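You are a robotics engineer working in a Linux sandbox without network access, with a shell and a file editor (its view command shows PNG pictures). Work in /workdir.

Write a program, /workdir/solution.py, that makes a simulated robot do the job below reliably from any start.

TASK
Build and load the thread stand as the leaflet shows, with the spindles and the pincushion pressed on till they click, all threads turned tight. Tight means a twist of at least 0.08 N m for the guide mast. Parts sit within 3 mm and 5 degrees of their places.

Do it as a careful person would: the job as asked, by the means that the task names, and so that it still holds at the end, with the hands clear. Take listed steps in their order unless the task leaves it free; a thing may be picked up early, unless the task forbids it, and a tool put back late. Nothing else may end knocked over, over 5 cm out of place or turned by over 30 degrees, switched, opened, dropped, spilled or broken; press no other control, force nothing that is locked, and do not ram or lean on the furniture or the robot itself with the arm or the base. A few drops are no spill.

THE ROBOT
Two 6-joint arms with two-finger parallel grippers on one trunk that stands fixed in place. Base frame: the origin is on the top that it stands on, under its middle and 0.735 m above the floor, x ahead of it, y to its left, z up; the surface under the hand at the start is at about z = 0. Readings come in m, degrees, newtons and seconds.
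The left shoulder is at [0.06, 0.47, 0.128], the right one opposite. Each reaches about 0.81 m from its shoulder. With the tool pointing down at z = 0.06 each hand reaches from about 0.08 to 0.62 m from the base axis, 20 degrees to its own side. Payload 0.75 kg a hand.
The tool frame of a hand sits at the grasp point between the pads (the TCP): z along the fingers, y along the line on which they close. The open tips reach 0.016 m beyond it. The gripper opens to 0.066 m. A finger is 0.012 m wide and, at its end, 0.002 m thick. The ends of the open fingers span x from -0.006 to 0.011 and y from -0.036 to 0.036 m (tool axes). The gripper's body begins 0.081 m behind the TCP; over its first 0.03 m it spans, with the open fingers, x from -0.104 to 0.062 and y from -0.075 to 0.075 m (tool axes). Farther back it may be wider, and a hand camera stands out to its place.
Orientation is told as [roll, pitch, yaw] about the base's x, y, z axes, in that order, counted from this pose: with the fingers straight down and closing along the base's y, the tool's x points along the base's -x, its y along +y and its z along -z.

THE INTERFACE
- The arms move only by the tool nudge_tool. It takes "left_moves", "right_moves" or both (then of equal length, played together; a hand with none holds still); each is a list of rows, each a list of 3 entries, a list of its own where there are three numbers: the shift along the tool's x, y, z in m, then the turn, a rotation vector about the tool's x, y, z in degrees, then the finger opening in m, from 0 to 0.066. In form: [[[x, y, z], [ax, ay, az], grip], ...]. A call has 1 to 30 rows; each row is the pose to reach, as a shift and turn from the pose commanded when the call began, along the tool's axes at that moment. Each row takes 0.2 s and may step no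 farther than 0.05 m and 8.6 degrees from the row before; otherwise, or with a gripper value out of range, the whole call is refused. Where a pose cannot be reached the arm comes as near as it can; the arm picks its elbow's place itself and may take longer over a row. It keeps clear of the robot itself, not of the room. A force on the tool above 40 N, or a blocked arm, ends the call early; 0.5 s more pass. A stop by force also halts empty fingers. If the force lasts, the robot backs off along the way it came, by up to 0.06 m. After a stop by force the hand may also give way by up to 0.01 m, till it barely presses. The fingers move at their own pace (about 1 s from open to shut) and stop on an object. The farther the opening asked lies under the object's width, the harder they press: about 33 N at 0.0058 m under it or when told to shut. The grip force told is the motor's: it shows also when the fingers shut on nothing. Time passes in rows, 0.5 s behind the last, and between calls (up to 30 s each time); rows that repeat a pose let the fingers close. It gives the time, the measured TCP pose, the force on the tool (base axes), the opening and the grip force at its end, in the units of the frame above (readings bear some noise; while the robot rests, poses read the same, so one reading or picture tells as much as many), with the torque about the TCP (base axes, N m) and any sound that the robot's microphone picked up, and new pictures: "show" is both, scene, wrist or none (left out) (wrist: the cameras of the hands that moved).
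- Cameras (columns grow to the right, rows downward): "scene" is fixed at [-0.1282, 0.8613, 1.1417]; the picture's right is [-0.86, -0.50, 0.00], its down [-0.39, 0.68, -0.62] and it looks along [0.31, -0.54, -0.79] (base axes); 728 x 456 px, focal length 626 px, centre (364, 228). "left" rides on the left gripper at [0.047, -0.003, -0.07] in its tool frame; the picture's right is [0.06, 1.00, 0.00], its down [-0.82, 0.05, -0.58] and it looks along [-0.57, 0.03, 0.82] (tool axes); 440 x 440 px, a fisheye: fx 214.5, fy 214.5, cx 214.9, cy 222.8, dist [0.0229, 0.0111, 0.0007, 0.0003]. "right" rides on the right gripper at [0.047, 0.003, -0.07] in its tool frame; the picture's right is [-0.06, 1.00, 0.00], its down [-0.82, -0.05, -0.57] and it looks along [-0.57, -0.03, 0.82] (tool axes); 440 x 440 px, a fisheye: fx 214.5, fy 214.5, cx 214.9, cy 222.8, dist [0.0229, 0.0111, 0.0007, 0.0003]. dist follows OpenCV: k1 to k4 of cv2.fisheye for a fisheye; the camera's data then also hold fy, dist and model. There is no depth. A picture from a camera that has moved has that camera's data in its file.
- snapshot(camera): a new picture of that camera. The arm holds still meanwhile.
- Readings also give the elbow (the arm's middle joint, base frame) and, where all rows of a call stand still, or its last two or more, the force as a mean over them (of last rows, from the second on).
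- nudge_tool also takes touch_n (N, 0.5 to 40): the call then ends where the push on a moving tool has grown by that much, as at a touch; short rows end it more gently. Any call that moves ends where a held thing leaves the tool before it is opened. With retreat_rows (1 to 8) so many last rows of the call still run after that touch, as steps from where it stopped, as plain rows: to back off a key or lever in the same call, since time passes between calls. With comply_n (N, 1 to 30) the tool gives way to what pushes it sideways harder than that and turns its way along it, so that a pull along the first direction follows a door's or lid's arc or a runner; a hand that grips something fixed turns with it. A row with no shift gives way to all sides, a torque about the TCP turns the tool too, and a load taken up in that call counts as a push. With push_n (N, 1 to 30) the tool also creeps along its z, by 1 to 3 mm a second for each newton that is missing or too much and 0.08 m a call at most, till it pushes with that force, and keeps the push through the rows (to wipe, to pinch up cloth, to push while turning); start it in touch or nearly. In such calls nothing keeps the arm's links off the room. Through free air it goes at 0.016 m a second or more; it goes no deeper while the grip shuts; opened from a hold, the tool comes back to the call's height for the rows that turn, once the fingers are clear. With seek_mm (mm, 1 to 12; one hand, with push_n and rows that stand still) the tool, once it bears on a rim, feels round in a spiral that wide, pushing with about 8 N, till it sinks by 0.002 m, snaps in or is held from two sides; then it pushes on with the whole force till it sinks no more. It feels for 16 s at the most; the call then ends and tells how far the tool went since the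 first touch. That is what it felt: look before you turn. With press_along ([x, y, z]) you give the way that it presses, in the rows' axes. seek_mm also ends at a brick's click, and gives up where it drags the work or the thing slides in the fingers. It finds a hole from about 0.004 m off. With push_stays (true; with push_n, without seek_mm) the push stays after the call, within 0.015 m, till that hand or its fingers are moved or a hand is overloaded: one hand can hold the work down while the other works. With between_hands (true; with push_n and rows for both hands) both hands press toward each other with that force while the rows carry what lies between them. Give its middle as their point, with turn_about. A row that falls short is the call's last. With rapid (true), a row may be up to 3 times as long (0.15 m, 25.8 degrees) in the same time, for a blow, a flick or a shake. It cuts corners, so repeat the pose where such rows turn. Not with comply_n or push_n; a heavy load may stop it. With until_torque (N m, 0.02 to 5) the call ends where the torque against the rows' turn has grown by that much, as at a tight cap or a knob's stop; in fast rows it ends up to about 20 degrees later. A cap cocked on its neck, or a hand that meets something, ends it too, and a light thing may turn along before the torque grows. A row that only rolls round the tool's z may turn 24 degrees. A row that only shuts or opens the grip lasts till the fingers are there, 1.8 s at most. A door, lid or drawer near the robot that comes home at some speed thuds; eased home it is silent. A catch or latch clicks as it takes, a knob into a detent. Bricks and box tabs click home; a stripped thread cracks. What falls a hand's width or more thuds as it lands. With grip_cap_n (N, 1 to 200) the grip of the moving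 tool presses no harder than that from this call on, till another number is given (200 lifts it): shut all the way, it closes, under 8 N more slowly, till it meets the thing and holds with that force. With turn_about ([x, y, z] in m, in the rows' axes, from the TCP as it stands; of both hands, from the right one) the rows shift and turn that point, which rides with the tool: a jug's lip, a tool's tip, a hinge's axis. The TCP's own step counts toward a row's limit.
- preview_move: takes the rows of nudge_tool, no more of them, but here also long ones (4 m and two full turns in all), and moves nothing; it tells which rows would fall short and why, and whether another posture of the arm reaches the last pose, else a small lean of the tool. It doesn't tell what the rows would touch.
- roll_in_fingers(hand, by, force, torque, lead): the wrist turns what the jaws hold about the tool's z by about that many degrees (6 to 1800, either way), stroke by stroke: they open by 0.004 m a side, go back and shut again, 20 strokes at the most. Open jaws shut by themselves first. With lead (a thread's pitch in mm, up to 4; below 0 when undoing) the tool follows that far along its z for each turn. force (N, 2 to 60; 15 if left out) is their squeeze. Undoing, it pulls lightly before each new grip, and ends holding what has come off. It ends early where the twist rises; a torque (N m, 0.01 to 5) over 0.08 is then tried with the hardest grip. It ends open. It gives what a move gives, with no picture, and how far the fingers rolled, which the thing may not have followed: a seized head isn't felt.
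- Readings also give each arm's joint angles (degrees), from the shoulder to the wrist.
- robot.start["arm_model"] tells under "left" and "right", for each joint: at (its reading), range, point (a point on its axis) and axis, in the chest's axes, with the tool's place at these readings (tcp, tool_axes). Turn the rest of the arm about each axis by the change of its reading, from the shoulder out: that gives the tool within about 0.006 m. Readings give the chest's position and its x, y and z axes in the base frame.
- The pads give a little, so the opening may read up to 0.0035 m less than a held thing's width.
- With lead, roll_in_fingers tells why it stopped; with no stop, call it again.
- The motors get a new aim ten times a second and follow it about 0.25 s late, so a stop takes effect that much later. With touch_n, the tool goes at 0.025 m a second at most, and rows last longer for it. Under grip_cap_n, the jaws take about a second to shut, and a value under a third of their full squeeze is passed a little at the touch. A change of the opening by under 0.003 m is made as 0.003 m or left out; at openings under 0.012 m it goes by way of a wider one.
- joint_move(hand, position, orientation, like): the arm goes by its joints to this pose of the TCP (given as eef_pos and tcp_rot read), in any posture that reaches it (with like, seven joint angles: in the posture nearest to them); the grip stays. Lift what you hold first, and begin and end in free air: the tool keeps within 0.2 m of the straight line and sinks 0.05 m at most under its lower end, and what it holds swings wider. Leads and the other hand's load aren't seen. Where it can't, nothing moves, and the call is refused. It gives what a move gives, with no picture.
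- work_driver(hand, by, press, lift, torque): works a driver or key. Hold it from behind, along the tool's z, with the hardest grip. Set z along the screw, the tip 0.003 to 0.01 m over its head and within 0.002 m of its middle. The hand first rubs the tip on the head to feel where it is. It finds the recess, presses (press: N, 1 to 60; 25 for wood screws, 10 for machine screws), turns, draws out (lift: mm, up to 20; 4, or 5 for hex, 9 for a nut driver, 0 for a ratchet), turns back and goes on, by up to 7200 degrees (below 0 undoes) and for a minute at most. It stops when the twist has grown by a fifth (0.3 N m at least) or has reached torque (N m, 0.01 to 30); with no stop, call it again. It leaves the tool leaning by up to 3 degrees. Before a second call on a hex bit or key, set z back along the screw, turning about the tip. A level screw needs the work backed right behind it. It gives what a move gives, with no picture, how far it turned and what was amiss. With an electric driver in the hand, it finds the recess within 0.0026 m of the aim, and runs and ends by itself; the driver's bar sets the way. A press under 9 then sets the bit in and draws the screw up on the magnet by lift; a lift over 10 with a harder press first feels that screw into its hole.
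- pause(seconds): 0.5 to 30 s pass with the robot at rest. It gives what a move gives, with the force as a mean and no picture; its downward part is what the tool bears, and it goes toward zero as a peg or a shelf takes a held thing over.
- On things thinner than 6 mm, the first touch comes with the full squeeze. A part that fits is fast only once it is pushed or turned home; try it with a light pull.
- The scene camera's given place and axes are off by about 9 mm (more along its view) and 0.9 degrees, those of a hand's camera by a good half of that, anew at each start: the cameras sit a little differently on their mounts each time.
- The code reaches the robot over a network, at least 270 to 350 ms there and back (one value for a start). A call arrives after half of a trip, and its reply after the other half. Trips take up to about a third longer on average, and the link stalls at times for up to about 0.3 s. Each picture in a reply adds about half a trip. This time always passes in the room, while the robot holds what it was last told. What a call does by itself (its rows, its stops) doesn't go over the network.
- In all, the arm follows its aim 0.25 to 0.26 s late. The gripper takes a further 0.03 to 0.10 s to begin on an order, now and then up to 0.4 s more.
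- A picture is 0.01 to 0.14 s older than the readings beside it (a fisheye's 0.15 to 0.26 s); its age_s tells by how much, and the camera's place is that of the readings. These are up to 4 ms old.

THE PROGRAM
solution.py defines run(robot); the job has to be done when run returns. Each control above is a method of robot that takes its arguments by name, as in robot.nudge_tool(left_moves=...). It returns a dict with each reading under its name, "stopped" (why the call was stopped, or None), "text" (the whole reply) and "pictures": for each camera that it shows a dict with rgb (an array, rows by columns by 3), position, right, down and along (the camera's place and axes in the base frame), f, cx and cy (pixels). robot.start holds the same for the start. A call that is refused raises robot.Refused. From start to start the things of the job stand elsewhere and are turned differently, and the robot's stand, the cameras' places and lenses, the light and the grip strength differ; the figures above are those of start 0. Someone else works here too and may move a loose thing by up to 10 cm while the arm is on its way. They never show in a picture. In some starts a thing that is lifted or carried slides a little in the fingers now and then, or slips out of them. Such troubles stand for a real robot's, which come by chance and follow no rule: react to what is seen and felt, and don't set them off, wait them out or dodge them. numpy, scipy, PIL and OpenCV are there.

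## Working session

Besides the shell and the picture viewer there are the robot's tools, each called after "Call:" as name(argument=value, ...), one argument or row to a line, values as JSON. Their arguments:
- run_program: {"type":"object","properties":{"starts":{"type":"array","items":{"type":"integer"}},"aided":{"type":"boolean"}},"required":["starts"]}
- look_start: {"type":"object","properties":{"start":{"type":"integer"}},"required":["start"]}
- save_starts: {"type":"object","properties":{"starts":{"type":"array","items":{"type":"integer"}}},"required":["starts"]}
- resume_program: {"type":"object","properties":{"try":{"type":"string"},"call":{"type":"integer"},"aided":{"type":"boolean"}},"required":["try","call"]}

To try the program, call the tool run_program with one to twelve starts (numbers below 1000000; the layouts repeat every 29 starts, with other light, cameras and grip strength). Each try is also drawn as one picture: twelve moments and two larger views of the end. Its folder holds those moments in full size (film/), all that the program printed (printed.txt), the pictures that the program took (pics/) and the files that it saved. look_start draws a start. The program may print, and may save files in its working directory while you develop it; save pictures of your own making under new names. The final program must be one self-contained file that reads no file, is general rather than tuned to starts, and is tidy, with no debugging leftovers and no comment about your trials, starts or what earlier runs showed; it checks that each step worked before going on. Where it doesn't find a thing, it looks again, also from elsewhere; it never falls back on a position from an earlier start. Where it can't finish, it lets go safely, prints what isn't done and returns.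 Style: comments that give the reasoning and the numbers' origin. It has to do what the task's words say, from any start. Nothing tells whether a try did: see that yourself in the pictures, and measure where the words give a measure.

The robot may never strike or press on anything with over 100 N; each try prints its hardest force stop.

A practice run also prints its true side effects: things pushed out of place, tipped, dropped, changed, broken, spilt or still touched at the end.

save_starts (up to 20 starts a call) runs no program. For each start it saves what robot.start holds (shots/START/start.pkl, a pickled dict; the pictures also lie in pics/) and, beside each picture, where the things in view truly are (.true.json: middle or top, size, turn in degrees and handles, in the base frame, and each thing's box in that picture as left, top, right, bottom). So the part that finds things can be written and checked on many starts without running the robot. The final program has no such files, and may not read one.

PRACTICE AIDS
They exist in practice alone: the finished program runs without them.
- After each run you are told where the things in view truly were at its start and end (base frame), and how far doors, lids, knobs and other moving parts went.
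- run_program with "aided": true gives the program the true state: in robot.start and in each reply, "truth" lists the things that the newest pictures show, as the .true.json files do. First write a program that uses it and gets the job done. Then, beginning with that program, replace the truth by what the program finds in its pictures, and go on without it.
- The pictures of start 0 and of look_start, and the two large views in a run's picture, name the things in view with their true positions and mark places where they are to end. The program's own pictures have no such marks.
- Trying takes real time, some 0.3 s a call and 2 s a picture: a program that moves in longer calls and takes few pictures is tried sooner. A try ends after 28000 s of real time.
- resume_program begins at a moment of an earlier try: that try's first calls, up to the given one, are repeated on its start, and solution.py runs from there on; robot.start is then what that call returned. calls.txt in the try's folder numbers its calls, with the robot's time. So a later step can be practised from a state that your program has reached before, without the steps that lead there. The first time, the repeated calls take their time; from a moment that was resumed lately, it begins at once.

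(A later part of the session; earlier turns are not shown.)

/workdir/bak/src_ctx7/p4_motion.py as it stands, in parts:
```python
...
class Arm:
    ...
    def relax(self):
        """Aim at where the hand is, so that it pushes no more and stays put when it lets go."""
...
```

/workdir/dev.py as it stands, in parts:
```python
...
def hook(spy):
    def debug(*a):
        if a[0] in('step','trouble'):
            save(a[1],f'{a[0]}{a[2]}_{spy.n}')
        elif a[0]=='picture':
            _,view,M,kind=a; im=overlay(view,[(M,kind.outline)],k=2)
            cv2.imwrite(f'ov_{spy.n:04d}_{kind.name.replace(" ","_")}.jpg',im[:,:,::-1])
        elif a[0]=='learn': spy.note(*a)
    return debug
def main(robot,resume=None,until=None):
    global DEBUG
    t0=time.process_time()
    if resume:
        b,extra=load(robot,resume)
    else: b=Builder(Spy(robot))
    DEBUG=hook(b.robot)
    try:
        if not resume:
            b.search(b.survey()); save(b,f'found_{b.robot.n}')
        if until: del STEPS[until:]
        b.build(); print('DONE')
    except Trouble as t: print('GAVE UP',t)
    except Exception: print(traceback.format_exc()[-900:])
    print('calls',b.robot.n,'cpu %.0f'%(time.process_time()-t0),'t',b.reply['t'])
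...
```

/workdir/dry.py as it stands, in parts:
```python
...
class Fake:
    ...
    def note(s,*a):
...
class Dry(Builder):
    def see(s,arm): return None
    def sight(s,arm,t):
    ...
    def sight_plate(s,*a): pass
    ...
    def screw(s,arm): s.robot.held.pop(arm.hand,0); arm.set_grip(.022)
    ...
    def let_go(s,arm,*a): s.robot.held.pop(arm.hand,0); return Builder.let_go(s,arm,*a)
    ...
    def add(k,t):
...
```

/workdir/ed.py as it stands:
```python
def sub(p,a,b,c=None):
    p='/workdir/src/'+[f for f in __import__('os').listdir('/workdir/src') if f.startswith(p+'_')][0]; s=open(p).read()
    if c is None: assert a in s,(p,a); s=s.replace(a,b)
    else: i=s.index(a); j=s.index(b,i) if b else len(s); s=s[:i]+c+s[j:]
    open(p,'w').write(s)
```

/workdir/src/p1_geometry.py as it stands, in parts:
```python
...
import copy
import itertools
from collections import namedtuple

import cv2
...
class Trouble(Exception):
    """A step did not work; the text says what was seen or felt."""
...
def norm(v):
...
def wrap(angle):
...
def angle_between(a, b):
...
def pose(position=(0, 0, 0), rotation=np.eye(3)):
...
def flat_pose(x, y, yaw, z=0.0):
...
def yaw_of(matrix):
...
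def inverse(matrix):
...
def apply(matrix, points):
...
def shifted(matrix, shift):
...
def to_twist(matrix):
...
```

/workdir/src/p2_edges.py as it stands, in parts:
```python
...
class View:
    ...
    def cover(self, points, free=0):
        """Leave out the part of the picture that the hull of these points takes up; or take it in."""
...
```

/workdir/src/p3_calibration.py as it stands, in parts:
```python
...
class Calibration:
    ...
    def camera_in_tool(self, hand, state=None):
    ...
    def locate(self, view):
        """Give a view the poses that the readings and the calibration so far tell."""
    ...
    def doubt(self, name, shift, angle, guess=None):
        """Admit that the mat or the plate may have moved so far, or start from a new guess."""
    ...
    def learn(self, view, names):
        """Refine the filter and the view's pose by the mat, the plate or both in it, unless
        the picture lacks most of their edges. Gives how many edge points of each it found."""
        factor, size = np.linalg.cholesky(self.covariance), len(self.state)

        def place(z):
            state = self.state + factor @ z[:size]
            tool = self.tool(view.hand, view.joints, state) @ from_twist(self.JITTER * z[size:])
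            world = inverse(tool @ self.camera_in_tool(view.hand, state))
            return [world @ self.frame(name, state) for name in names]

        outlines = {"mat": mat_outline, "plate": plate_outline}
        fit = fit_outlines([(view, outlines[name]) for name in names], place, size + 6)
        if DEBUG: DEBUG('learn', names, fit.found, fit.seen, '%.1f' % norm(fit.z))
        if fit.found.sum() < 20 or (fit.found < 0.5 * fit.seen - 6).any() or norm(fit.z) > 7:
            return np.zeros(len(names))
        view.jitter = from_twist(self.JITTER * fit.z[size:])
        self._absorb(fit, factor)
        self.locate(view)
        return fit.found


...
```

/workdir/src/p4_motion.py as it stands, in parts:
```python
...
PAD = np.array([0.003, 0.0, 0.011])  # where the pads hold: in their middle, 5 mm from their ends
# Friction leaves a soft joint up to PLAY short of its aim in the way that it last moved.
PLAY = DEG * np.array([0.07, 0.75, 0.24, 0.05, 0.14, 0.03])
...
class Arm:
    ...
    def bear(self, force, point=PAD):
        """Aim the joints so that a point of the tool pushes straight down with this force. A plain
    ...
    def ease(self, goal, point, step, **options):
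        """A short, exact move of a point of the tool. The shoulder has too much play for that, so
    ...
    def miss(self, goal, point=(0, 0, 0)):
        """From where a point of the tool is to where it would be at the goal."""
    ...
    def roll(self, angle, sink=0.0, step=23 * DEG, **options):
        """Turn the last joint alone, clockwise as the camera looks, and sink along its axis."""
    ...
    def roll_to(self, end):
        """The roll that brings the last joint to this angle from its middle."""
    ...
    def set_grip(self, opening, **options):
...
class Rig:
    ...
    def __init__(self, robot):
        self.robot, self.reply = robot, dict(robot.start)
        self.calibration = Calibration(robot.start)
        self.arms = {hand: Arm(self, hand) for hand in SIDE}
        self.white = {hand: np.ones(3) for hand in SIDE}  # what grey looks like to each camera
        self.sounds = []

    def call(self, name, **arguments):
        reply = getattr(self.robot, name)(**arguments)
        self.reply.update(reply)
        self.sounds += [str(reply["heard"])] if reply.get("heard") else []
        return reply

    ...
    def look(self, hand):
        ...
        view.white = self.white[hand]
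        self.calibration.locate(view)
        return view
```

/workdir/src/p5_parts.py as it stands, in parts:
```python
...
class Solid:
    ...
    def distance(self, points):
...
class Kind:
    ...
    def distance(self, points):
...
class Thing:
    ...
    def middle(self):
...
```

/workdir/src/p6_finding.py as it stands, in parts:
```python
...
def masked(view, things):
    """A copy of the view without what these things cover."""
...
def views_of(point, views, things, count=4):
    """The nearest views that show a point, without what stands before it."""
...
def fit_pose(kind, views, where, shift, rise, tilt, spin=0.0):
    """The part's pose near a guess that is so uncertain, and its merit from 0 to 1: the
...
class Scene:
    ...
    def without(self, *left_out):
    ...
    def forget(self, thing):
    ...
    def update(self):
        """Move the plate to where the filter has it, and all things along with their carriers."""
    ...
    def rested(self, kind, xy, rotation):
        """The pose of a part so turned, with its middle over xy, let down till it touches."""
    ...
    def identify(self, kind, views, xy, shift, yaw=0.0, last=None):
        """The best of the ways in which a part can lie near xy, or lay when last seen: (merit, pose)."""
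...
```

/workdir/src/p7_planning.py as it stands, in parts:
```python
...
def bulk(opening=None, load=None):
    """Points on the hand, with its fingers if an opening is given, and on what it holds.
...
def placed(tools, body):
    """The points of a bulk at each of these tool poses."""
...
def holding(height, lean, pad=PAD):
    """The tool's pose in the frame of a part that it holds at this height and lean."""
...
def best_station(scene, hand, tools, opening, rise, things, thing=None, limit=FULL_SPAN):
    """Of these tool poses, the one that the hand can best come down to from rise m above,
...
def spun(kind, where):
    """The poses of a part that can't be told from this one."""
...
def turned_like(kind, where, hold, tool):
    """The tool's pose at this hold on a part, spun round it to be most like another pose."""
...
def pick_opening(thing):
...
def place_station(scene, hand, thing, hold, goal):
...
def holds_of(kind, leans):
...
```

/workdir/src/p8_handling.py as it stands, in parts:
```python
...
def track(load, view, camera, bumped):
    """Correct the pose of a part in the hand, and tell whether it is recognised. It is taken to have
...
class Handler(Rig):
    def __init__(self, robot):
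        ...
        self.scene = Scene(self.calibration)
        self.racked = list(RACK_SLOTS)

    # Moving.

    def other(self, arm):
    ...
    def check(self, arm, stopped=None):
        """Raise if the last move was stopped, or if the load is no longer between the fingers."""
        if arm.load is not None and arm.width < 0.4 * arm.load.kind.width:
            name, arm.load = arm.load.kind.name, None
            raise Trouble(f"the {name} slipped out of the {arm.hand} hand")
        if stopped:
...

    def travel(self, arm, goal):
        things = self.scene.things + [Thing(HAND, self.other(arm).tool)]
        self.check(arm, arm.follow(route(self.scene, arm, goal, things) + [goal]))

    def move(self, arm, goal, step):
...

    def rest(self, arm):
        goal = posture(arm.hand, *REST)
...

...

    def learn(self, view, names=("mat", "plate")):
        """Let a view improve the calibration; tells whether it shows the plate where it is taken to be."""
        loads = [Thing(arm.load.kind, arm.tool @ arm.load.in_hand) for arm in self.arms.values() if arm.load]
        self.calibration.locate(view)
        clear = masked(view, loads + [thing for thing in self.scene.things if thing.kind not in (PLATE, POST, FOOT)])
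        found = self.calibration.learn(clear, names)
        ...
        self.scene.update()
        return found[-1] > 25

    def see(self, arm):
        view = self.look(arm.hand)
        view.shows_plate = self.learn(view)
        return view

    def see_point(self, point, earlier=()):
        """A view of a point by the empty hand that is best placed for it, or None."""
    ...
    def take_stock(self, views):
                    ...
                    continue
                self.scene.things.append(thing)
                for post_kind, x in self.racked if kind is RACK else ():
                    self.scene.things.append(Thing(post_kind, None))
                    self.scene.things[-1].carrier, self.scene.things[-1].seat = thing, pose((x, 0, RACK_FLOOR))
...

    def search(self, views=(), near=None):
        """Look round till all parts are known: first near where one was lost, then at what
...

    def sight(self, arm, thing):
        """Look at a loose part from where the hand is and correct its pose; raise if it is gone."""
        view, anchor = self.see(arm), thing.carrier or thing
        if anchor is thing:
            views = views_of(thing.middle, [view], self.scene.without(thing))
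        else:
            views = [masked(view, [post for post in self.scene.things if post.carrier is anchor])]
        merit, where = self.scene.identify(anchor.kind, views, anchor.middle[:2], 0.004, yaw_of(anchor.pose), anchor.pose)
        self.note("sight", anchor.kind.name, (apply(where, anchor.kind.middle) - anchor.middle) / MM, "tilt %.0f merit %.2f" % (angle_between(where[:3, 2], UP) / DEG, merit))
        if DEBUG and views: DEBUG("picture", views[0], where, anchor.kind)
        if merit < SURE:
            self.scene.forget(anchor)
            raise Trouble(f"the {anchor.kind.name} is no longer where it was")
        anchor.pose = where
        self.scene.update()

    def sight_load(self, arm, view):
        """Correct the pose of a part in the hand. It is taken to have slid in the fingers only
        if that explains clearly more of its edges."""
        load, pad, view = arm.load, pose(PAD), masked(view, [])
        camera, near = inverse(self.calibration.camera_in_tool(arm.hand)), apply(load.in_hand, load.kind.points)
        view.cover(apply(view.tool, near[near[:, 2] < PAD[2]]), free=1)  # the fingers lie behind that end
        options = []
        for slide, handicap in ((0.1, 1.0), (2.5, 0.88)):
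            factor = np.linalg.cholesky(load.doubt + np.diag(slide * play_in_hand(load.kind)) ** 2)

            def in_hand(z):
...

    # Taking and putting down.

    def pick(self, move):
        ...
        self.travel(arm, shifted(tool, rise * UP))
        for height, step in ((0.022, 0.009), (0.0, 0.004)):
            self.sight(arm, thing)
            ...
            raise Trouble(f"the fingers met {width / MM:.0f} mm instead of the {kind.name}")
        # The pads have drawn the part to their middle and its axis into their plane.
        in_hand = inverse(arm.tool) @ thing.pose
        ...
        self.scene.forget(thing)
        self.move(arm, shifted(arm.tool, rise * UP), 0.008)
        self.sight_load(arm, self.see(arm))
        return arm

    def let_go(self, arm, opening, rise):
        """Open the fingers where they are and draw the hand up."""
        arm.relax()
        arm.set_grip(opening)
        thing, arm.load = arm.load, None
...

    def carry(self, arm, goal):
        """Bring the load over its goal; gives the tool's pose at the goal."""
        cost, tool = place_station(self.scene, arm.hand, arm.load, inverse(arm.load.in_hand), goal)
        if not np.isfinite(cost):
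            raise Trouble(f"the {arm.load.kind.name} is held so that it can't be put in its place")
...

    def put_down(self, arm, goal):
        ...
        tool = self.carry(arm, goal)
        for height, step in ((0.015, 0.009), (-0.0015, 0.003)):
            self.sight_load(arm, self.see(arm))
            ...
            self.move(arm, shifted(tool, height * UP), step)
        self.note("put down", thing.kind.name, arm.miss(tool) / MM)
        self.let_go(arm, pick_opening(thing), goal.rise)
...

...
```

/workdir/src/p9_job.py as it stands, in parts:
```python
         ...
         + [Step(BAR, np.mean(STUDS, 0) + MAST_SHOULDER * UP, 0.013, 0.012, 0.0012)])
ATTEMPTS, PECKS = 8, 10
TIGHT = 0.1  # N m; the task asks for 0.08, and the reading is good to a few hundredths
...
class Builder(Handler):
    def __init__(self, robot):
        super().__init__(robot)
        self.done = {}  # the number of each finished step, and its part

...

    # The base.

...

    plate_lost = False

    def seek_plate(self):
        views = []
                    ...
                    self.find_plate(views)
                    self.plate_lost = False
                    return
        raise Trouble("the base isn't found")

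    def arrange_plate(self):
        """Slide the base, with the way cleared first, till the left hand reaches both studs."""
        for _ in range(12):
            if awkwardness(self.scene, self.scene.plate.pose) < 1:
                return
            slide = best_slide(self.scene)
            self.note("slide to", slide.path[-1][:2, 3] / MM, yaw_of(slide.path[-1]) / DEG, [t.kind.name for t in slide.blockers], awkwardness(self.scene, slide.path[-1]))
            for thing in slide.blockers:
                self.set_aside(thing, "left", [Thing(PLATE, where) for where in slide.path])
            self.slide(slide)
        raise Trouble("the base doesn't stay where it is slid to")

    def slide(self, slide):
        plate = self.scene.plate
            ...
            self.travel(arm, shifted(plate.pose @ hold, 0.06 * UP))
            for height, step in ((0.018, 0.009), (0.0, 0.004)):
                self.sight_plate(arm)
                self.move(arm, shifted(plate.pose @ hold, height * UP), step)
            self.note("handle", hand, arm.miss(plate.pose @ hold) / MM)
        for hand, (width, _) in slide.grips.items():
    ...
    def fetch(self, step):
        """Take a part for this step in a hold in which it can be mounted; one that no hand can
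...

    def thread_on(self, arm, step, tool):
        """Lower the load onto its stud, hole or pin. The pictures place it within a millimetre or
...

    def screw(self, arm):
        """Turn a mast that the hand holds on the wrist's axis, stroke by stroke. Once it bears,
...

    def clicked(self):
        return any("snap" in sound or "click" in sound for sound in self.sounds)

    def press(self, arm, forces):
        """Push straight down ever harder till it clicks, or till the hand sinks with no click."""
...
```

```bash
cd /workdir && cat > e3.py <<'EOF'
from ed import sub
sub('p3','''the picture lacks most of their edges. Gives how many edge points of each it found."""''','''the picture lacks most of their edges. Tells for each whether the picture shows it."""''')
sub('p3','return np.zeros(len(names))','return np.zeros(len(names), bool)')
sub('p3','        return fit.found\n','        return fit.found > np.clip(0.7 * fit.seen, 11, 25)\n')
sub('p4','''        self.sounds = []
''','')
sub('p4','''        self.sounds += [str(reply["heard"])] if reply.get("heard") else []
''','')
sub('p8','return found[-1] > 25','return found[-1]')
sub('p8','''        view.shows_plate = self.learn(view)
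''','''        view.shows_plate, arm.jitter = self.learn(view), view.jitter
''')
sub('p8','''        things = self.scene.things + [Thing(HAND, self.other(arm).tool)]
''','''        things, arm.jitter = self.scene.things + [Thing(HAND, self.other(arm).tool)], np.eye(4)
''')
sub('p8','''    def rest(self, arm):''','''    def lift(self, arm, rise):
        self.move(arm, shifted(arm.tool, rise * UP), 0.008)

    def feel_down(self, arm, goal, point, step=0.001, force=3):
        """Lower a point of the tool till it is at the goal or touches; tells whether it touched.
        A stop at the very start of a move may be the joints' friction, so the move is tried again."""
        for _ in range(3):
            top = arm.tool[2, 3]
            stopped = arm.ease(goal, point, step, touch_n=force)
            self.check(arm)
            if not stopped or top - arm.tool[2, 3] > 0.0012 or arm.force[2] > 2 * force:
                break
        return bool(stopped)

    def rest(self, arm):''')
sub('p8','    def sight(self, arm, thing):','    # Taking and putting down.','''    def sight(self, arm, thing):
        """Look at a loose part from where the hand is and correct its pose; raise if it is gone."""
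        view, anchor = self.see(arm), thing.carrier or thing
        clear = masked(view, self.loads() + [post for post in self.scene.things if post.carrier is anchor])
        views = [clear] if anchor.kind is RACK else views_of(thing.middle, [clear], self.scene.without(thing))
        merit, where = self.scene.identify(anchor.kind, views, anchor.middle[:2], 0.004, yaw_of(anchor.pose), anchor.pose)
        self.note("sight", anchor.kind.name, (apply(where, anchor.kind.middle) - anchor.middle) / MM, "tilt %.0f merit %.2f" % (angle_between(where[:3, 2], UP) / DEG, merit))
        if DEBUG and views: DEBUG("picture", views[0], where, anchor.kind)
        if merit < SURE:
            self.scene.forget(anchor)
            self.lost_at = anchor.middle
            raise Trouble(f"the {anchor.kind.name} is no longer where it was")
        anchor.pose = where
        self.scene.update()
        return view

    def sight_load(self, arm, view, bumped=False):
        """Correct the pose of the part in a hand; tells whether the view shows it."""
        load, view = arm.load, masked(view, [])
        near = apply(load.in_hand, load.kind.points)
        view.cover(apply(view.tool, near[near[:, 2] < PAD[2]]), free=1)  # the fingers lie behind that end
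        shown = track(load, view, self.calibration.camera_in_tool(arm.hand), bumped)
        if DEBUG: DEBUG("picture", view, view.tool @ load.in_hand, load.kind)
        return shown

''')
sub('p8','''        loads = [Thing(arm.load.kind, arm.tool @ arm.load.in_hand) for arm in self.arms.values() if arm.load]
        self.calibration.locate(view)
        clear = masked(view, loads + ''','''        self.calibration.locate(view)
        clear = masked(view, self.loads() + ''')
sub('p8','''    def learn(self, view, names''','''    def loads(self):
        return [Thing(arm.load.kind, arm.tool @ arm.load.in_hand) for arm in self.arms.values() if arm.load]

    def learn(self, view, names''')
sub('p8','''        self.racked = list(RACK_SLOTS)
''','''        self.racked = list(RACK_SLOTS)
        self.lost_at = None  # where the part that went missing last was
''')
sub('p8','''            name, arm.load = arm.load.kind.name, None
''','''            name, arm.load, self.lost_at = arm.load.kind.name, None, arm.tool[:3, 3]
''')
sub('p8','        for height, step in ((0.022, 0.009), (0.0, 0.004)):','        # The pads have drawn','''        for height in (0.02, 0.008):
            self.sight(arm, thing)
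            tool = turned_like(kind, thing.pose, move.hold, tool)
            if norm(tool[:3, 3] - planned[:3, 3]) > 0.012 or norm(to_twist(inverse(tool) @ planned)[3:]) > 12 * DEG:
                self.move(arm, shifted(planned, rise * UP), 0.012)
                raise Trouble(f"the {kind.name} lies otherwise than it seemed")
            self.move(arm, shifted(tool, height * UP), 0.45 * height)
        self.feel_down(arm, tool, PAD, 0.002, 5)
        self.note("pick", kind.name, arm.hand, arm.miss(tool, PAD) / MM, "lean %.0f" % (angle_between(tool[:3, 2], -UP) / DEG))
        if norm(arm.miss(tool, PAD)) < 0.005:
            arm.set_grip(0)
        if not -0.0035 < arm.width - kind.width < 0.004:
            width = arm.width
            self.let_go(arm, pick_opening(thing), rise)
            raise Trouble(f"the fingers met {width / MM:.0f} mm instead of the {kind.name}")
''')
sub('p8','''        self.move(arm, shifted(arm.tool, rise * UP), 0.008)
        self.sight_load''','''        self.lift(arm, rise)
        self.sight_load''')
sub('p8','''        arm.relax()
        arm.set_grip(opening)''','''        arm.bear(0)
        arm.set_grip(opening)''')
sub('p8','''            self.scene.things.append(thing)
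        self.move(arm, shifted(arm.tool, rise * UP), 0.008)
''','''            self.scene.things.append(thing)
        self.lift(arm, rise)
''')
sub('p8','''        cost, tool = place_station(self.scene, arm.hand, arm.load, inverse(arm.load.in_hand), goal)
''','''        raised = goal._replace(where=shifted(goal.where, 0.002 * UP))  # a slide in the fingers may have used up the tips' room
        cost, tool = place_station(self.scene, arm.hand, arm.load, inverse(arm.load.in_hand), raised)
''')
sub('p8','        for height, step in ((0.015, 0.009), (-0.0015, 0.003)):','        self.note("put down"','''        for height in (0.02, 0.008):
            self.sight_load(arm, self.see(arm))
            where = self.scene.rested(thing.kind, apply(goal.where, thing.kind.middle)[:2], goal.where[:3, :3])
            tool = turned_like(thing.kind, where, inverse(thing.in_hand), tool)
            self.move(arm, shifted(tool, height * UP), 0.45 * height)
        self.feel_down(arm, shifted(tool, -0.003 * UP), PAD, 0.0015)
''')
sub('p9','ATTEMPTS, PECKS = 8, 10','TIGHT =','''CLICKING = [number for number, step in enumerate(STEPS) if step.kind in (CUSHION, SPINDLE)]
ATTEMPTS, PECKS = 10, 16
''')
sub('p9','        self.done = {}','    # The base.','''        self.plate_lost = False
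        self.mounted = {}  # by the number of its step, each part that was let go in its place
        self.done = set()  # the steps whose result was heard, felt or seen

    def call(self, name, **arguments):
        """A snap tells that the part under the working hand went home, a pop that it came loose again."""
        reply = super().call(name, **arguments)
        for sound in re.findall("snap|click|pop", str(reply.get("heard"))):
            number = min(CLICKING, key=lambda number: min(
                norm((arm.tool[:3, 3] - self.goal(STEPS[number]).where[:3, 3])[:2]) for arm in self.arms.values()))
            (self.done.discard if sound == "pop" else self.done.add)(number)
        return reply

    def goal(self, step, carrier=None):
        return Goal((carrier or self.scene.plate).pose @ pose(step.place), step.entry + 0.035, FINE_SPAN)

''')
sub('p9','''    plate_lost = False

''','')
sub('p1','import itertools\n','import itertools\nimport re\n')
sub('p9','    def thread_on(self','    def screw(self','''    def thread_on(self, arm, step, carrier):
        """Bring the load over its stud, hole or pin and onto it; gives the tool's pose at the seat.
        The pictures place it within a millimetre or so, and each gentle peck that meets a rim rules
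        out the errors for which it would have gone in."""
        load, kind, tool = arm.load, step.kind, self.carry(arm, self.goal(step, carrier))
        errors = np.random.default_rng(0).standard_normal((1500, 3)) * [0.0007, 0.0007, 0 if kind.round else 0.2 * DEG]
        errors[::5] *= 2.8
        errors[0], weights = 0, np.ones(len(errors))

        def chance(aim):
            ends = [aim - errors + [0, 1, 0] * (x * (aim - errors)[:, 2:]) for x in ((0,) if kind.round else (-0.11, 0.11))]
            return np.prod([np.exp(-(np.hypot(*end[:, :2].T) / step.catch) ** 4) for end in ends], 0)

        def aimed(aim, height):
            return turned_like(kind, self.goal(step, carrier).where @ flat_pose(*aim, height), inverse(load.in_hand), tool)

        def offset():
            where = inverse(self.goal(step, carrier).where) @ arm.tool @ load.in_hand
            return np.r_[where[:2, 3], wrap(2 * yaw_of(where)) / 2 * (not kind.round)], step.entry - where[2, 3]

        def look():
            return self.sight_plate(arm) if carrier is self.scene.plate else self.sight(arm, carrier)

        aim, shown = errors[0], 0
        self.sight_load(arm, look())
        for peck in range(PECKS):
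            self.move(arm, aimed(aim, step.entry + 0.018), 0.005)
            shown += self.sight_load(arm, look(), bumped=peck > 0)
            if shown < peck - 1:
                break
            foot = load.in_hand[:3, 3]
            self.check(arm, arm.ease(aimed(aim, step.entry + 0.011), foot, 0.003))
            self.check(arm, arm.ease(aimed(aim, step.entry + 0.0045), foot, 0.002))
            look()
            self.check(arm, arm.ease(aimed(aim, step.entry + 0.002), foot, 0.0008))
            before = offset()[0]
            touched = self.feel_down(arm, aimed(aim, step.entry - step.dip), foot, 0.0008)
            reached, sunk = offset()
            self.note("peck", kind.name, "aim", aim * [1e3, 1e3, 57], "before", before * [1e3, 1e3, 57], "at", reached * [1e3, 1e3, 57], "sunk %.1f" % (sunk / MM), touched, arm.force, "tool", (inverse(arm.tool) @ self.goal(step, carrier).where)[:3, :2] @ reached[:2] / MM)
            if sunk > step.dip * (0.45 if kind.round else 0.7):
                return aimed(reached, 0.0)
            self.move(arm, aimed(before, step.entry + 0.026), 0.005)
            weights *= 1 - 0.85 * chance(before)
            aim = max(errors[:300], key=lambda aim: chance(aim) @ weights)
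        self.refused_load = True
        raise Trouble(f"the {kind.name} doesn't go on")

''')
sub('p9','    def clicked(self)',None,'''    def press(self, arm, number, point, forces):
        """Push ever harder till it clicks, or till the hand sinks with no click."""
        top = arm.tool[2, 3]
        for force in forces:
            if number not in self.done and arm.tool[2, 3] > top - 0.007:
                arm.bear(force, point)
                self.note("press", force, "%.1f" % ((top - arm.tool[2, 3]) / MM), arm.force, number in self.done)

    def mount(self, number):
        step, plate = STEPS[number], self.scene.plate
        arm = next((arm for arm in self.arms.values() if arm.load), None) or self.fetch(step)
        thing, kind = arm.load, step.kind
        seat, foot = self.thread_on(arm, step, plate), thing.in_hand[:3, 3]
        if kind is MAST:
            arm.bear(3, foot)
        elif kind is HOLDER:
            # Guided by the hand all the way, it would pry the spindle loose; it slides the rest by itself.
            self.feel_down(arm, shifted(seat, (step.entry - 0.028) * UP), foot, 0.002, 4)
        else:
            while arm.miss(seat)[2] < -0.02 and not self.feel_down(arm, shifted(seat, (-0.016 - arm.miss(seat)[2]) * UP), foot, 0.004, 5):
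                pass
            self.feel_down(arm, shifted(seat, -0.003 * UP), foot, 0.0015, 4)
        if number in CLICKING:
            self.press(arm, number, foot, (8, 12, 16, 20))
        self.note("down", kind.name, arm.miss(seat) / MM, arm.force)
        if arm.miss(seat)[2] < -(step.entry - 0.012 if kind is HOLDER else 0.007) and number not in self.done:
            raise Trouble(f"the {kind.name} sticks on its way down")
        thing.carrier, thing.seat = plate, pose(step.place)
        self.mounted[number] = thing
        if kind is MAST:
            arm.load = None
            self.scene.things.append(thing)
            self.scene.update()
            self.screw(arm, number)
        else:
            self.let_go(arm, kind.width + RELEASE_GAP, 0.03 if kind is HOLDER else 0.06)
            self.calibration.doubt("plate", 0.001, 0.005)
            self.scene.update()
        return arm

    def reach_for(self, thing, holds, opening):
        """Bring the better hand close over a mounted part; gives it and its pose at one of the holds."""
        tools = np.vstack([spun(thing.kind, thing.pose) @ hold for hold in holds])
        cost, index, hand = min((*best_station(self.scene, hand, tools, opening, 0.05, self.scene.without(thing), limit=FINE_SPAN), hand)
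                                for hand in SIDE)
        if not np.isfinite(cost):
            raise Trouble(f"no hand reaches the {thing.kind.name}")
        arm, hold = self.use(hand), inverse(thing.pose) @ tools[index]
        arm.grip = max(opening, 0.03)
        self.travel(arm, shifted(thing.pose @ hold, 0.05 * UP))
        for height in (0.025, 0.012):
            views = views_of(thing.middle, [self.sight_plate(arm)], self.scene.without(thing))
            # Till it is fast, it may lean in its seat.
            where, merit = fit_pose(thing.kind, views, thing.pose, 0.0012, 0.0005, 1.5 * DEG)
            self.note("reach", thing.kind.name, (apply(where, 2 * thing.kind.middle) - apply(thing.pose, 2 * thing.kind.middle)) / MM, "%.2f" % merit)
            grip = apply(hold, PAD) * UP
            tool = shifted(thing.pose @ hold, (merit > SURE) * (apply(where, grip) - apply(thing.pose, grip)) * [1, 1, 0])
            self.move(arm, shifted(tool, height * UP), 0.005)
        return arm, tool

    def press_on_top(self, number):
        """Press with the shut fingertips, as a part that needs more than their friction slides in them."""
        thing = self.mounted[number]
        arm, tool = self.reach_for(thing, [holding(2 * thing.kind.middle[2], lean * DEG, TIPS) for lean in (0, 15, -15)], 0.0)
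        arm.set_grip(0)
        self.check(arm, arm.ease(shifted(tool, 0.006 * UP), TIPS, 0.002))
        self.feel_down(arm, shifted(tool, -0.004 * UP), TIPS)
        self.press(arm, number, TIPS, (8, 13, 18, 23, 28, 33))
        arm.bear(0)
        self.lift(arm, 0.04)

    def seated(self, number, arm):
        """Whether a part is seen in its place; if the first look leaves doubt, there are two more."""
        thing, views = self.mounted[number], [self.sight_plate(arm)]
        for _ in range(3):
            near = views_of(thing.middle, views, self.scene.without(thing))
            where, merit = fit_pose(thing.kind, near, thing.pose, 0.0008, 0.002, 0.7 * DEG, 0 if thing.kind.round else 0.3 * DEG)
            self.note("seated", thing.kind.name, (where[:3, 3] - thing.pose[:3, 3]) / MM, "%.2f" % merit)
            if DEBUG and near: DEBUG("picture", near[0], where, thing.kind)
            if merit > SURE and norm(where[:3, 3] - thing.pose[:3, 3]) < 0.004:
                return True
            views += filter(None, [self.see_point(thing.middle, views)])
        return False

    def advance(self, number):
        """Do what is still to be done of a step."""
        kind, arm = STEPS[number].kind, min(self.arms.values(), key=lambda arm: arm.tool[2, 3])
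        if number not in self.mounted:
            if kind is MAST:
                self.arrange_plate()
            arm = self.mount(number)
        if number in self.done:
            return
        thing = self.mounted[number]
        if kind is MAST:
            arm, tool = self.reach_for(thing, [hold for _, hold in holds_of(MAST, [0])], 0.03)
            self.feel_down(arm, tool, PAD, 0.002, 5)
            arm.set_grip(0)
            self.screw(arm, number)
        elif number in CLICKING:
            self.press_on_top(number)
        elif self.seated(number, arm):
            self.done.add(number)
        if number not in self.done:
            if kind.rests.any() and not self.seated(number, arm) or kind is BAR:
                self.scene.forget(self.mounted.pop(number))
                self.lost_at = thing.middle
            raise Trouble(f"the {kind.name} isn't home")

    def recover(self, step):
        """Get the hands up and find again what is lost."""
        for arm in self.arms.values():
            if arm.load is None:
                arm.set_grip(min(arm.width + PICK_GAP, OPEN))
            points = placed([arm.tool], bulk(arm.width, arm.load))[0]
            near = [thing.points[:, 2].max() for thing in self.scene.things if thing.kind not in (POST, EASEL)
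                    and thing.distance(points).min() < 0.006]
            if near:
                self.lift(arm, max(0.01, max(near) + 0.015 - points[:, 2].min()))
        if self.plate_lost:
            self.seek_plate()
        self.search(near=self.lost_at)

    def build(self):
        failures, upset = [0] * len(STEPS), False
        while len(self.done) < len(STEPS):
            number = min(set(range(len(STEPS))) - self.done)
            try:
                if upset:
                    self.recover(STEPS[number])
                upset = False
                self.advance(number)
                if DEBUG: DEBUG("step", self, number)
            except Trouble as trouble:
                print(f"{STEPS[number].kind.name}: {trouble}")
                self.note("TROUBLE", trouble)
                if DEBUG: DEBUG("trouble", self, number)
                failures[number], upset = failures[number] + 1, True
                if failures[number] == ATTEMPTS:
                    raise
        for arm in self.arms.values():
            self.rest(arm)
''')
sub('p9','    def screw(self, arm):','    def press(self','''    def screw(self, arm, number):
        """Turn a mast that the hand holds on the wrist's axis, stroke by stroke. Once it bears,
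        it is turned on till the pads slip on it, which they do at about 0.2 N m."""
        arm.roll(arm.roll_to(-STROKE))  # backward at first, for the threads to find each other
        turned = 0.0
        for _ in range(12):
            angle = arm.roll_to(STROKE)
            bears = "torque" in (arm.roll(angle, THREAD_PITCH * angle / (2 * np.pi), until_torque=TIGHT)["stopped"] or "")
            turned += angle - arm.roll_to(STROKE)
            self.note("stroke", "%.0f" % (turned / DEG), bears, arm.width)
            arm.set_grip(MAST.width + RELEASE_GAP)
            arm.roll(arm.roll_to(-STROKE))
            arm.set_grip(0)
            if arm.width < 0.6 * MAST.width:
                break
            if bears:
                twists = [-arm.roll(25 * DEG, step=8 * DEG)[arm.hand + "_wrist_torque"][2] for _ in range(4)]
                self.note("twists", twists)
                if sorted(np.abs(twists))[-2] > TIGHT:
                    self.done.add(number)
                    break
        arm.set_grip(MAST.width + RELEASE_GAP)
        self.lift(arm, 0.07)
        self.calibration.doubt("plate", 0.002, 0.01)
        self.sight_plate(arm)

''')
sub('p4','''# Friction leaves a soft''','''TIPS = np.array([0.003, 0.0, 0.016])
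# Friction leaves a soft''')
sub('p9','''            for height, step in ((0.018, 0.009), (0.0, 0.004)):
                self.sight_plate(arm)
                self.move(arm, shifted(plate.pose @ hold, height * UP), step)
''','''            for height in (0.02, 0.008):
                self.sight_plate(arm)
                self.move(arm, shifted(plate.pose @ hold, height * UP), 0.45 * height)
            self.feel_down(arm, plate.pose @ hold, PAD, 0.002, 5)
''')
s=open('/workdir/dev.py').read()
s=s.replace("elif a[0]=='learn': spy.note(*a)","elif a[0]=='learn': spy.note(*a)\n        elif a[0]=='note': spy.note(*a[1:])")
s=s.replace("if until: del STEPS[until:]","if until: del STEPS[until:]; CLICKING[:]=[n for n in CLICKING if n<until] or [0]")
open('/workdir/dev.py','w').write(s)
EOF
python3 e3.py && cat dry.py | head -70; cat sol_main.py
```

```text
from dev import *
import dev
dev.PLAY=np.zeros(6); Arm.command=lambda s,j,sl:forward(s.hand,j)
F=pickle.load(open('/workdir/found.pkl','rb'))
class Fake:
    def __init__(s,n):
        s.start=pickle.load(open(f'/workdir/shots/{n}/start.pkl','rb')); s.T={h:posture(h,*REST) for h in SIDE}; s.w={h:.066 for h in SIDE}; s.rows=0; s.calls=0; s.log=[]; s.held={}
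        s.start.update(s.reply())
    def reply(s):
        r={'stopped':None}
        for h,T in s.T.items(): r.update({h+'_eef_pos':T[:3,3],h+'_tcp_rot':Rotation.from_matrix(T[:3,:3]@TOOL_DOWN).as_euler('xyz',True),h+'_width':s.w[h],h+'_ft_force':[0,0,0]})
        return r
    def nudge_tool(s,**k):
        s.calls+=1
        for h in SIDE:
            R=k.get(h+'_moves')
            if R:
                P=[np.eye(4)]+[from_twist(np.r_[r[0],np.array(r[1])*DEG]) for r in R]; s.rows+=len(R)
                for a,b in zip(P,P[1:]):
                    t=to_twist(inverse(a)@b); assert norm(t[:3])<.05 and norm(t[3:])<8.6*DEG,t
                s.T[h]=s.T[h]@P[-1]; s.w[h]=max(R[-1][2],s.held.get(h,.005))
        return dict(s.reply(),heard='snap' if 'push_n' in k else None)
    def roll_in_fingers(s,**k): s.w[k['hand']]=.066; return dict(s.reply(),stopped='twist')
    def note(s,*a):
        s.log.append(a)
        if os.environ.get('V') and a[0] in os.environ['V'].split(','): print('   ',*a)
class Dry(Builder):
    def see(s,arm): return None
    def sight(s,arm,t):
        if 90*DEG<t.tilt<120*DEG: t.pose=s.scene.rested(t.kind,t.middle[:2],about_z(np.arctan2(*t.pose[1::-1,2]))@about_y(t.kind.rests[0]))
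    def sight_load(s,*a): pass
    def sight_plate(s,*a): pass
    def seated(s,*a): return True
    def screw(s,arm): s.robot.held.pop(arm.hand,0); arm.set_grip(.022)
    def pick(s,m): s.robot.held[m.hand]=m.thing.kind.width; return Builder.pick(s,m)
    def let_go(s,arm,*a): s.robot.held.pop(arm.hand,0); return Builder.let_go(s,arm,*a)
    def recover(s): raise RuntimeError('trouble')
def setup(n):
    b=Dry(Fake(n)); T=truth0(n); sc=b.scene; cal=b.calibration; by=lambda k:[t for t in T if t['name']==k]
    m=np.array([t['centre'] for t in by('guide mast')]); my=.05 if m[:,1].max()>.39 else 0 if m[:,1].max()>.34 else -.05
    cal.doubt('mat',.01,.01,(.38,my,-np.pi/2)); p=by('thread stand base')[0]; cal.doubt('plate',.01,.01,(*p['centre'][:2],p['yaw']*DEG))
    sc.things+=[Thing(EASEL,sc.mat@pose((0,MAT_HALF[1]+.029,-MAT_TOP),turn(-30*DEG*EX))@pose((.02,0,0))),sc.plate]; sc.update()
    def add(k,t):
        H=list(sc.lying(k,t['centre'][:2],t.get('yaw',0)*DEG)); sc.things.append(Thing(k,min(H,key=lambda h:abs(angle_between(h[0][:3,2],UP)/DEG-t['tilt']))[0]))
    for t in by('cone holder'): add(HOLDER,t)
    rng=np.random.default_rng(n)
    for K,name in((CONES,'quilting thread cone'),(BOBBINS,'large metal bobbin')):
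        for i,t in zip(rng.permutation(3),by(name)): add(K[i],t)
    add(BAR,by('thread guide bar')[0])
    if n in F: sc.things.append(Thing(CUSHION,dict(F[n])['pincushion']))
    else: add(CUSHION,dict(centre=(.159,.078),tilt=180) if n==18 else dict(centre=(.265,-.2),tilt=0))
    R=Thing(RACK,flat_pose(*m.mean(0)[:2],np.pi/2,MAT_TOP)); sc.things.append(R)
    for k,x in RACK_SLOTS: t=Thing(k,None); t.carrier,t.seat=R,pose((x,0,RACK_FLOOR)); sc.things.append(t)
    sc.update(); return b
if __name__=='__main__':
  for n in map(int,sys.argv[1:]):
    t0=time.time(); b=setup(n)
    try: b.build(); res='ok'
    except RuntimeError: res='FAIL at %d'%len(b.done)
    L=b.robot.log
    print(n,res,'%.0fs'%(time.time()-t0),'calls',b.robot.calls,'rows',b.robot.rows,'|',*[' %s %.0f %s %.1f;'%(a[1].round(),a[2],[x[:4] for x in a[3]],a[4]) for a in L if a[0]=='slide to'],'aside',' '.join(''.join(w[:2] for w in a[1].split())+a[2][0]+a[5] for a in L if a[0]=='aside'),'| cost',' '.join(a[2][0]+a[3] for a in L if a[0]=='fetch' and a[2]),flush=True)
import sys
sys.path.insert(0,'/workdir')
import dev
def run(robot):
    dev.main(robot)
```

```bash
cd /workdir && cat > e4.py <<'EOF'
from ed import sub
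sub('p9','        elif self.seated(number, arm):','    def recover(self','''        if number in self.done:
            return
        if not self.seated(number, arm):
            self.scene.forget(self.mounted.pop(number))
            self.lost_at = thing.middle
            raise Trouble(f"the {kind.name} isn't in its place")
        if kind is MAST or number in CLICKING:
            raise Trouble(f"the {kind.name} isn't fast")
        self.done.add(number)

''')
s=open('/workdir/dry.py').read()
s=s.replace("heard='snap' if 'push_n' in k else None","heard=None").replace("def sight_load(s,*a): pass","def sight_load(s,*a,**k): return True\n    def press(s,arm,n,*a): s.done.add(n)").replace("def screw(s,arm): s.robot.held.pop(arm.hand,0); arm.set_grip(.022)","def screw(s,arm,n): s.robot.held.pop(arm.hand,0); arm.set_grip(.022); s.done.add(n); s.lift(arm,.07)").replace("def recover(s):","def recover(s,*a):")
s=s.replace("dev.PLAY=np.zeros(6);","dev.PLAY=np.zeros(6); dev.STIFFNESS=STIFFNESS*100;")
open('/workdir/dry.py','w').write(s)
EOF
python3 e4.py && V=peck,down python3 dry.py 3 2>&1 | tail -8 | cut -c1-250
```

```text
    down blue bobbin [ 0. -0.  3.] [0 0 0]
    peck beige bobbin aim [0. 0. 0.] before [-0.  0. -0.] at [ 0.  0. -0.] sunk 7.0 False [0 0 0] tool [-0. -0.  0.]
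    down beige bobbin [0. 0. 3.] [0 0 0]
    peck pink bobbin aim [0. 0. 0.] before [-0. -0. -0.] at [ 0.  0. -0.] sunk 7.0 False [0 0 0] tool [-0.  0.  0.]
    down pink bobbin [ 0. -0.  3.] [0 0 0]
    peck guide bar aim [0. 0. 0.] before [0. 0. 0.] at [-0. -0.  0.] sunk 12.0 False [0 0 0] tool [ 0. -0.  0.]
    down guide bar [-0.  0.  3.] [0 0 0]
3 ok 37s calls 378 rows 3208 |  [288. 176.] -90 ['cone', 'guid'] 0.0; aside cohol0.4 gubal1.5 becor1.5 blbor0.7 bebor1.0 pibor0.9 | cost l0.1/0.0 l0.4/0.3 r0.5/0.0 l0.1/0.0 l0.1/0.0 l0.3/0.1 l0.3/0.3 l0.2/0.2 l0.4/0.3 l1.1/0.0 l0.4/0.0 r2.0/0.1 l6.7/
```

Call:
run_program(
  starts=[3,4,7,8],
  aided=true,
)

```text
start 3: the program ran to its end; ended at 774 s after 362 calls; force stops 0; side effects: none; picture: runs/026_start3/film.png
truly, at the start (base frame, m): thread stand base middle [0.38, 0.05, 0.024], turned -90.0 degrees; cone holder middle [0.405, 0.416, 0.024], turned 72.0 degrees; quilting thread cone middle [0.451, -0.47, 0.033], turned 84.0 degrees; large metal bobbin middle [0.327, -0.177, 0.015], turned 62.0 degrees; cone holder middle [0.342, 0.257, 0.024], turned -73.0 degrees; quilting thread cone middle [0.511, 0.086, 0.042], turned 54.0 degrees; large metal bobbin middle [0.358, -0.294, 0.015], turned -152.0 degrees; cone holder middle [0.531, 0.435, 0.024], turned -178.0 degrees; quilting thread cone middle [0.497, -0.316, 0.042], turned 164.0 degrees; large metal bobbin middle [0.359, -0.368, 0.015], turned 177.0 degrees; thread guide bar middle [0.249, 0.126, 0.014], turned 105.0 degrees; steel spindle middle [0.47, 0.375, 0.058], turned 90.0 degrees; steel spindle middle [0.47, 0.33, 0.058], turned 90.0 degrees; steel spindle middle [0.47, 0.285, 0.058], turned 90.0 degrees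; guide mast middle [0.47, 0.42, 0.088], turned 90.0 degrees; guide mast middle [0.47, 0.24, 0.088], turned 90.0 degrees
truly, at the end (base frame, m): thread stand base middle [0.283, 0.168, 0.024], turned -90.0 degrees; cone holder middle [0.405, 0.416, 0.024], turned 72.0 degrees; quilting thread cone middle [0.451, -0.47, 0.033], turned 84.0 degrees; large metal bobbin middle [0.327, -0.177, 0.015], turned 62.0 degrees; cone holder middle [0.318, 0.38, 0.024], turned -46.0 degrees; quilting thread cone middle [0.511, 0.086, 0.042], turned 54.0 degrees; large metal bobbin middle [0.358, -0.294, 0.015], turned -152.0 degrees; cone holder middle [0.531, 0.435, 0.024], turned -178.0 degrees; quilting thread cone middle [0.497, -0.316, 0.042], turned 164.0 degrees; large metal bobbin middle [0.359, -0.368, 0.015], turned 177.0 degrees; thread guide bar middle [0.138, 0.121, 0.005], turned 90.0 degrees; steel spindle middle [0.251, 0.077, 0.027], turned 99.0 degrees; steel spindle middle [0.283, 0.168, 0.058], turned 121.0 degrees; steel spindle middle [0.283, 0.236, 0.058], turned 63.0 degrees; guide mast middle [0.331, 0.277, 0.098], turned -159.0 degrees; guide mast middle [0.33, 0.057, 0.098], turned 149.0 degrees
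spindle: the spindle slipped out of the left hand
spindle: no hand can move the spindle
spindle: no hand can move the spindle
spindle: no hand can move the spindle
spindle: no hand can move the spindle
spindle: no hand can move the spindle
spindle: no hand can move the spindle
spindle: no hand can move the spindle
spindle: no hand can move the spindle
spindle: no hand can move the spindle
GAVE UP no hand can move the spindle
calls 362 cpu 98 t 773.9

start 4: the program ran to its end; ended at 2336 s after 1308 calls; force stops 1, the hardest at 40 N; side effects: none; picture: runs/026_start4/film.png
truly, at the start (base frame, m): thread stand base middle [0.38, 0.05, 0.024], turned -90.0 degrees; cone holder middle [0.388, 0.336, 0.024], turned -87.0 degrees; quilting thread cone middle [0.446, -0.465, 0.033], turned 110.0 degrees; large metal bobbin middle [0.347, -0.378, 0.015], turned 7.0 degrees; cone holder middle [0.436, 0.492, 0.02], turned -64.0 degrees; quilting thread cone middle [0.494, -0.021, 0.042], turned -147.0 degrees; large metal bobbin middle [0.321, -0.111, 0.015], turned -1.0 degrees; cone holder middle [0.368, 0.234, 0.024], turned -155.0 degrees; quilting thread cone middle [0.432, -0.34, 0.042], turned 3.0 degrees; large metal bobbin middle [0.348, -0.218, 0.015], turned -172.0 degrees; thread guide bar middle [0.224, 0.317, 0.014], turned -137.0 degrees; steel spindle middle [0.47, 0.375, 0.058], turned 90.0 degrees; steel spindle middle [0.47, 0.33, 0.058], turned 90.0 degrees; steel spindle middle [0.47, 0.285, 0.058], turned 90.0 degrees; guide mast middle [0.47, 0.42, 0.088], turned 90.0 degrees; guide mast middle [0.47, 0.24, 0.088], turned 90.0 degrees
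truly, at the end (base frame, m): thread stand base middle [0.294, 0.177, 0.024], turned -103.0 degrees; cone holder middle [0.388, 0.336, 0.024], turned -87.0 degrees; quilting thread cone middle [0.446, -0.465, 0.033], turned 110.0 degrees; large metal bobbin middle [0.347, -0.378, 0.015], turned 7.0 degrees; cone holder middle [0.436, 0.493, 0.02], turned -66.0 degrees; quilting thread cone middle [0.494, -0.021, 0.042], turned -147.0 degrees; large metal bobbin middle [0.321, -0.111, 0.015], turned -1.0 degrees; cone holder middle [0.369, 0.444, 0.024], turned -120.0 degrees; quilting thread cone middle [0.432, -0.34, 0.042], turned 3.0 degrees; large metal bobbin middle [0.348, -0.218, 0.015], turned -172.0 degrees; thread guide bar middle [0.224, 0.317, 0.014], turned -137.0 degrees; steel spindle middle [0.276, 0.107, 0.059], turned -88.0 degrees; steel spindle middle [0.294, 0.177, 0.058], turned 114.0 degrees; steel spindle middle [0.309, 0.243, 0.058], turned 23.0 degrees; guide mast middle [0.364, 0.274, 0.098], turned 72.0 degrees; guide mast middle [0.316, 0.059, 0.098], turned -145.0 degrees
mast: the cone holder is no longer where it was
mast: the mast doesn't go on
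mast: the mast doesn't go on
mast: the mast doesn't go on
mast: the mast doesn't go on
spindle: the spindle isn't fast
spindle: the spindle isn't fast
spindle: the spindle isn't fast
spindle: the spindle isn't fast
spindle: the spindle isn't fast
spindle: the spindle isn't fast
spindle: the spindle isn't fast
spindle: the spindle isn't fast
spindle: the spindle isn't fast
spindle: the spindle isn't fast
GAVE UP the spindle isn't fast
calls 1308 cpu 208 t 2335.3

start 7: the program ran to its end; ended at 703 s after 344 calls; force stops 0; side effects: cones cushion is still touched; picture: runs/026_start7/film.png
truly, at the start (base frame, m): thread stand base middle [0.383, -0.002, 0.024], turned -90.0 degrees; cone holder middle [0.398, 0.271, 0.024], turned -176.0 degrees; quilting thread cone middle [0.54, -0.392, 0.042], turned 128.0 degrees; large metal bobbin middle [0.314, -0.18, 0.015], turned -162.0 degrees; cone holder middle [0.358, 0.17, 0.024], turned -12.0 degrees; quilting thread cone middle [0.517, -0.168, 0.042], turned 48.0 degrees; large metal bobbin middle [0.337, -0.35, 0.015], turned -178.0 degrees; cone holder middle [0.541, 0.319, 0.024], turned -88.0 degrees; quilting thread cone middle [0.399, -0.45, 0.038], turned 78.0 degrees; large metal bobbin middle [0.35, -0.307, 0.015], turned 47.0 degrees; thread guide bar middle [0.226, 0.26, 0.014], turned 118.0 degrees; steel spindle middle [0.474, 0.323, 0.058], turned 90.0 degrees; steel spindle middle [0.474, 0.278, 0.058], turned 90.0 degrees; steel spindle middle [0.474, 0.233, 0.058], turned 90.0 degrees; guide mast middle [0.474, 0.368, 0.088], turned 90.0 degrees; guide mast middle [0.474, 0.188, 0.088], turned 90.0 degrees
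truly, at the end (base frame, m): thread stand base middle [0.266, 0.156, 0.024], turned -91.0 degrees; cone holder middle [0.398, 0.272, 0.024], turned -176.0 degrees; quilting thread cone middle [0.54, -0.392, 0.042], turned 128.0 degrees; large metal bobbin middle [0.314, -0.18, 0.015], turned -162.0 degrees; cone holder middle [0.361, 0.383, 0.024], turned -3.0 degrees; quilting thread cone middle [0.516, -0.168, 0.042], turned 48.0 degrees; large metal bobbin middle [0.337, -0.35, 0.015], turned -178.0 degrees; cone holder middle [0.541, 0.319, 0.024], turned -88.0 degrees; quilting thread cone middle [0.399, -0.45, 0.038], turned 78.0 degrees; large metal bobbin middle [0.35, -0.306, 0.015], turned 47.0 degrees; thread guide bar middle [0.141, 0.181, 0.005], turned 90.0 degrees; steel spindle middle [0.472, 0.324, 0.058], turned 90.0 degrees; steel spindle middle [0.472, 0.279, 0.058], turned 90.0 degrees; steel spindle middle [0.472, 0.234, 0.058], turned 90.0 degrees; guide mast middle [0.315, 0.266, 0.098], turned 61.0 degrees; guide mast middle [0.311, 0.046, 0.098], turned -163.0 degrees
pincushion: the base is no longer where it was
Traceback (most recent call last):
  File "/workdir/dev.py", line 103, in main
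    b.build(); print('DONE')
    ~~~~~~~^^
  File "/workdir/src/p9_job.py", line 335, in build
    self.recover(STEPS[number])
    ~~~~~~~~~~~~^^^^^^^^^^^^^^^
  File "/workdir/src/p9_job.py", line 327, in recover
    self.search(near=self.lost_at)
    ~~~~~~~~~~~^^^^^^^^^^^^^^^^^^^
  File "/workdir/src/p8_handling.py", line 219, in search
    hints = self.take_stock(views) if views else [near * [1, 1, 0] + 0.02 * UP] * (near is not None)
                                                  ~~~~~^~~~~~~~~~~
TypeError: can't multiply sequence by non-int of type 'NoneType'

calls 344 cpu 57 t 702.5

start 8: the program ran to its end; ended at 71 s after 41 calls; force stops 0; side effects: none; picture: runs/026_start8/film.png
truly, at the start (base frame, m): thread stand base middle [0.38, -0.05, 0.024], turned -90.0 degrees; cone holder middle [0.351, 0.153, 0.024], turned -76.0 degrees; quilting thread cone middle [0.546, -0.329, 0.042], turned 176.0 degrees; large metal bobbin middle [0.36, -0.31, 0.015], turned 90.0 degrees; cone holder middle [0.548, 0.332, 0.024], turned 172.0 degrees; quilting thread cone middle [0.505, -0.133, 0.042], turned 7.0 degrees; large metal bobbin middle [0.32, -0.436, 0.015], turned 170.0 degrees; cone holder middle [0.373, 0.216, 0.024], turned 7.0 degrees; quilting thread cone middle [0.428, -0.495, 0.039], turned -15.0 degrees; large metal bobbin middle [0.336, -0.252, 0.015], turned 67.0 degrees; thread guide bar middle [0.212, 0.276, 0.014], turned 136.0 degrees; steel spindle middle [0.47, 0.275, 0.058], turned 90.0 degrees; steel spindle middle [0.47, 0.23, 0.058], turned 90.0 degrees; steel spindle middle [0.47, 0.185, 0.058], turned 90.0 degrees; guide mast middle [0.47, 0.32, 0.088], turned 90.0 degrees; guide mast middle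 [0.47, 0.14, 0.088], turned 90.0 degrees
truly, at the end (base frame, m): thread stand base middle [0.38, -0.05, 0.024], turned -90.0 degrees; cone holder middle [0.351, 0.153, 0.024], turned -76.0 degrees; quilting thread cone middle [0.546, -0.329, 0.042], turned 176.0 degrees; large metal bobbin middle [0.36, -0.31, 0.015], turned 90.0 degrees; cone holder middle [0.548, 0.332, 0.024], turned 172.0 degrees; quilting thread cone middle [0.505, -0.133, 0.042], turned 7.0 degrees; large metal bobbin middle [0.32, -0.436, 0.015], turned 170.0 degrees; cone holder middle [0.373, 0.216, 0.024], turned 7.0 degrees; quilting thread cone middle [0.428, -0.495, 0.039], turned -15.0 degrees; large metal bobbin middle [0.336, -0.252, 0.015], turned 67.0 degrees; thread guide bar middle [0.212, 0.276, 0.014], turned 136.0 degrees; steel spindle middle [0.47, 0.275, 0.058], turned 90.0 degrees; steel spindle middle [0.47, 0.23, 0.058], turned 90.0 degrees; steel spindle middle [0.47, 0.185, 0.058], turned 90.0 degrees; guide mast middle [0.47, 0.32, 0.088], turned 90.0 degrees; guide mast middle [0.47, 0.14, 0.088], turned 90.0 degrees
GAVE UP the base isn't found
calls 41 cpu 3 t 70.9
```

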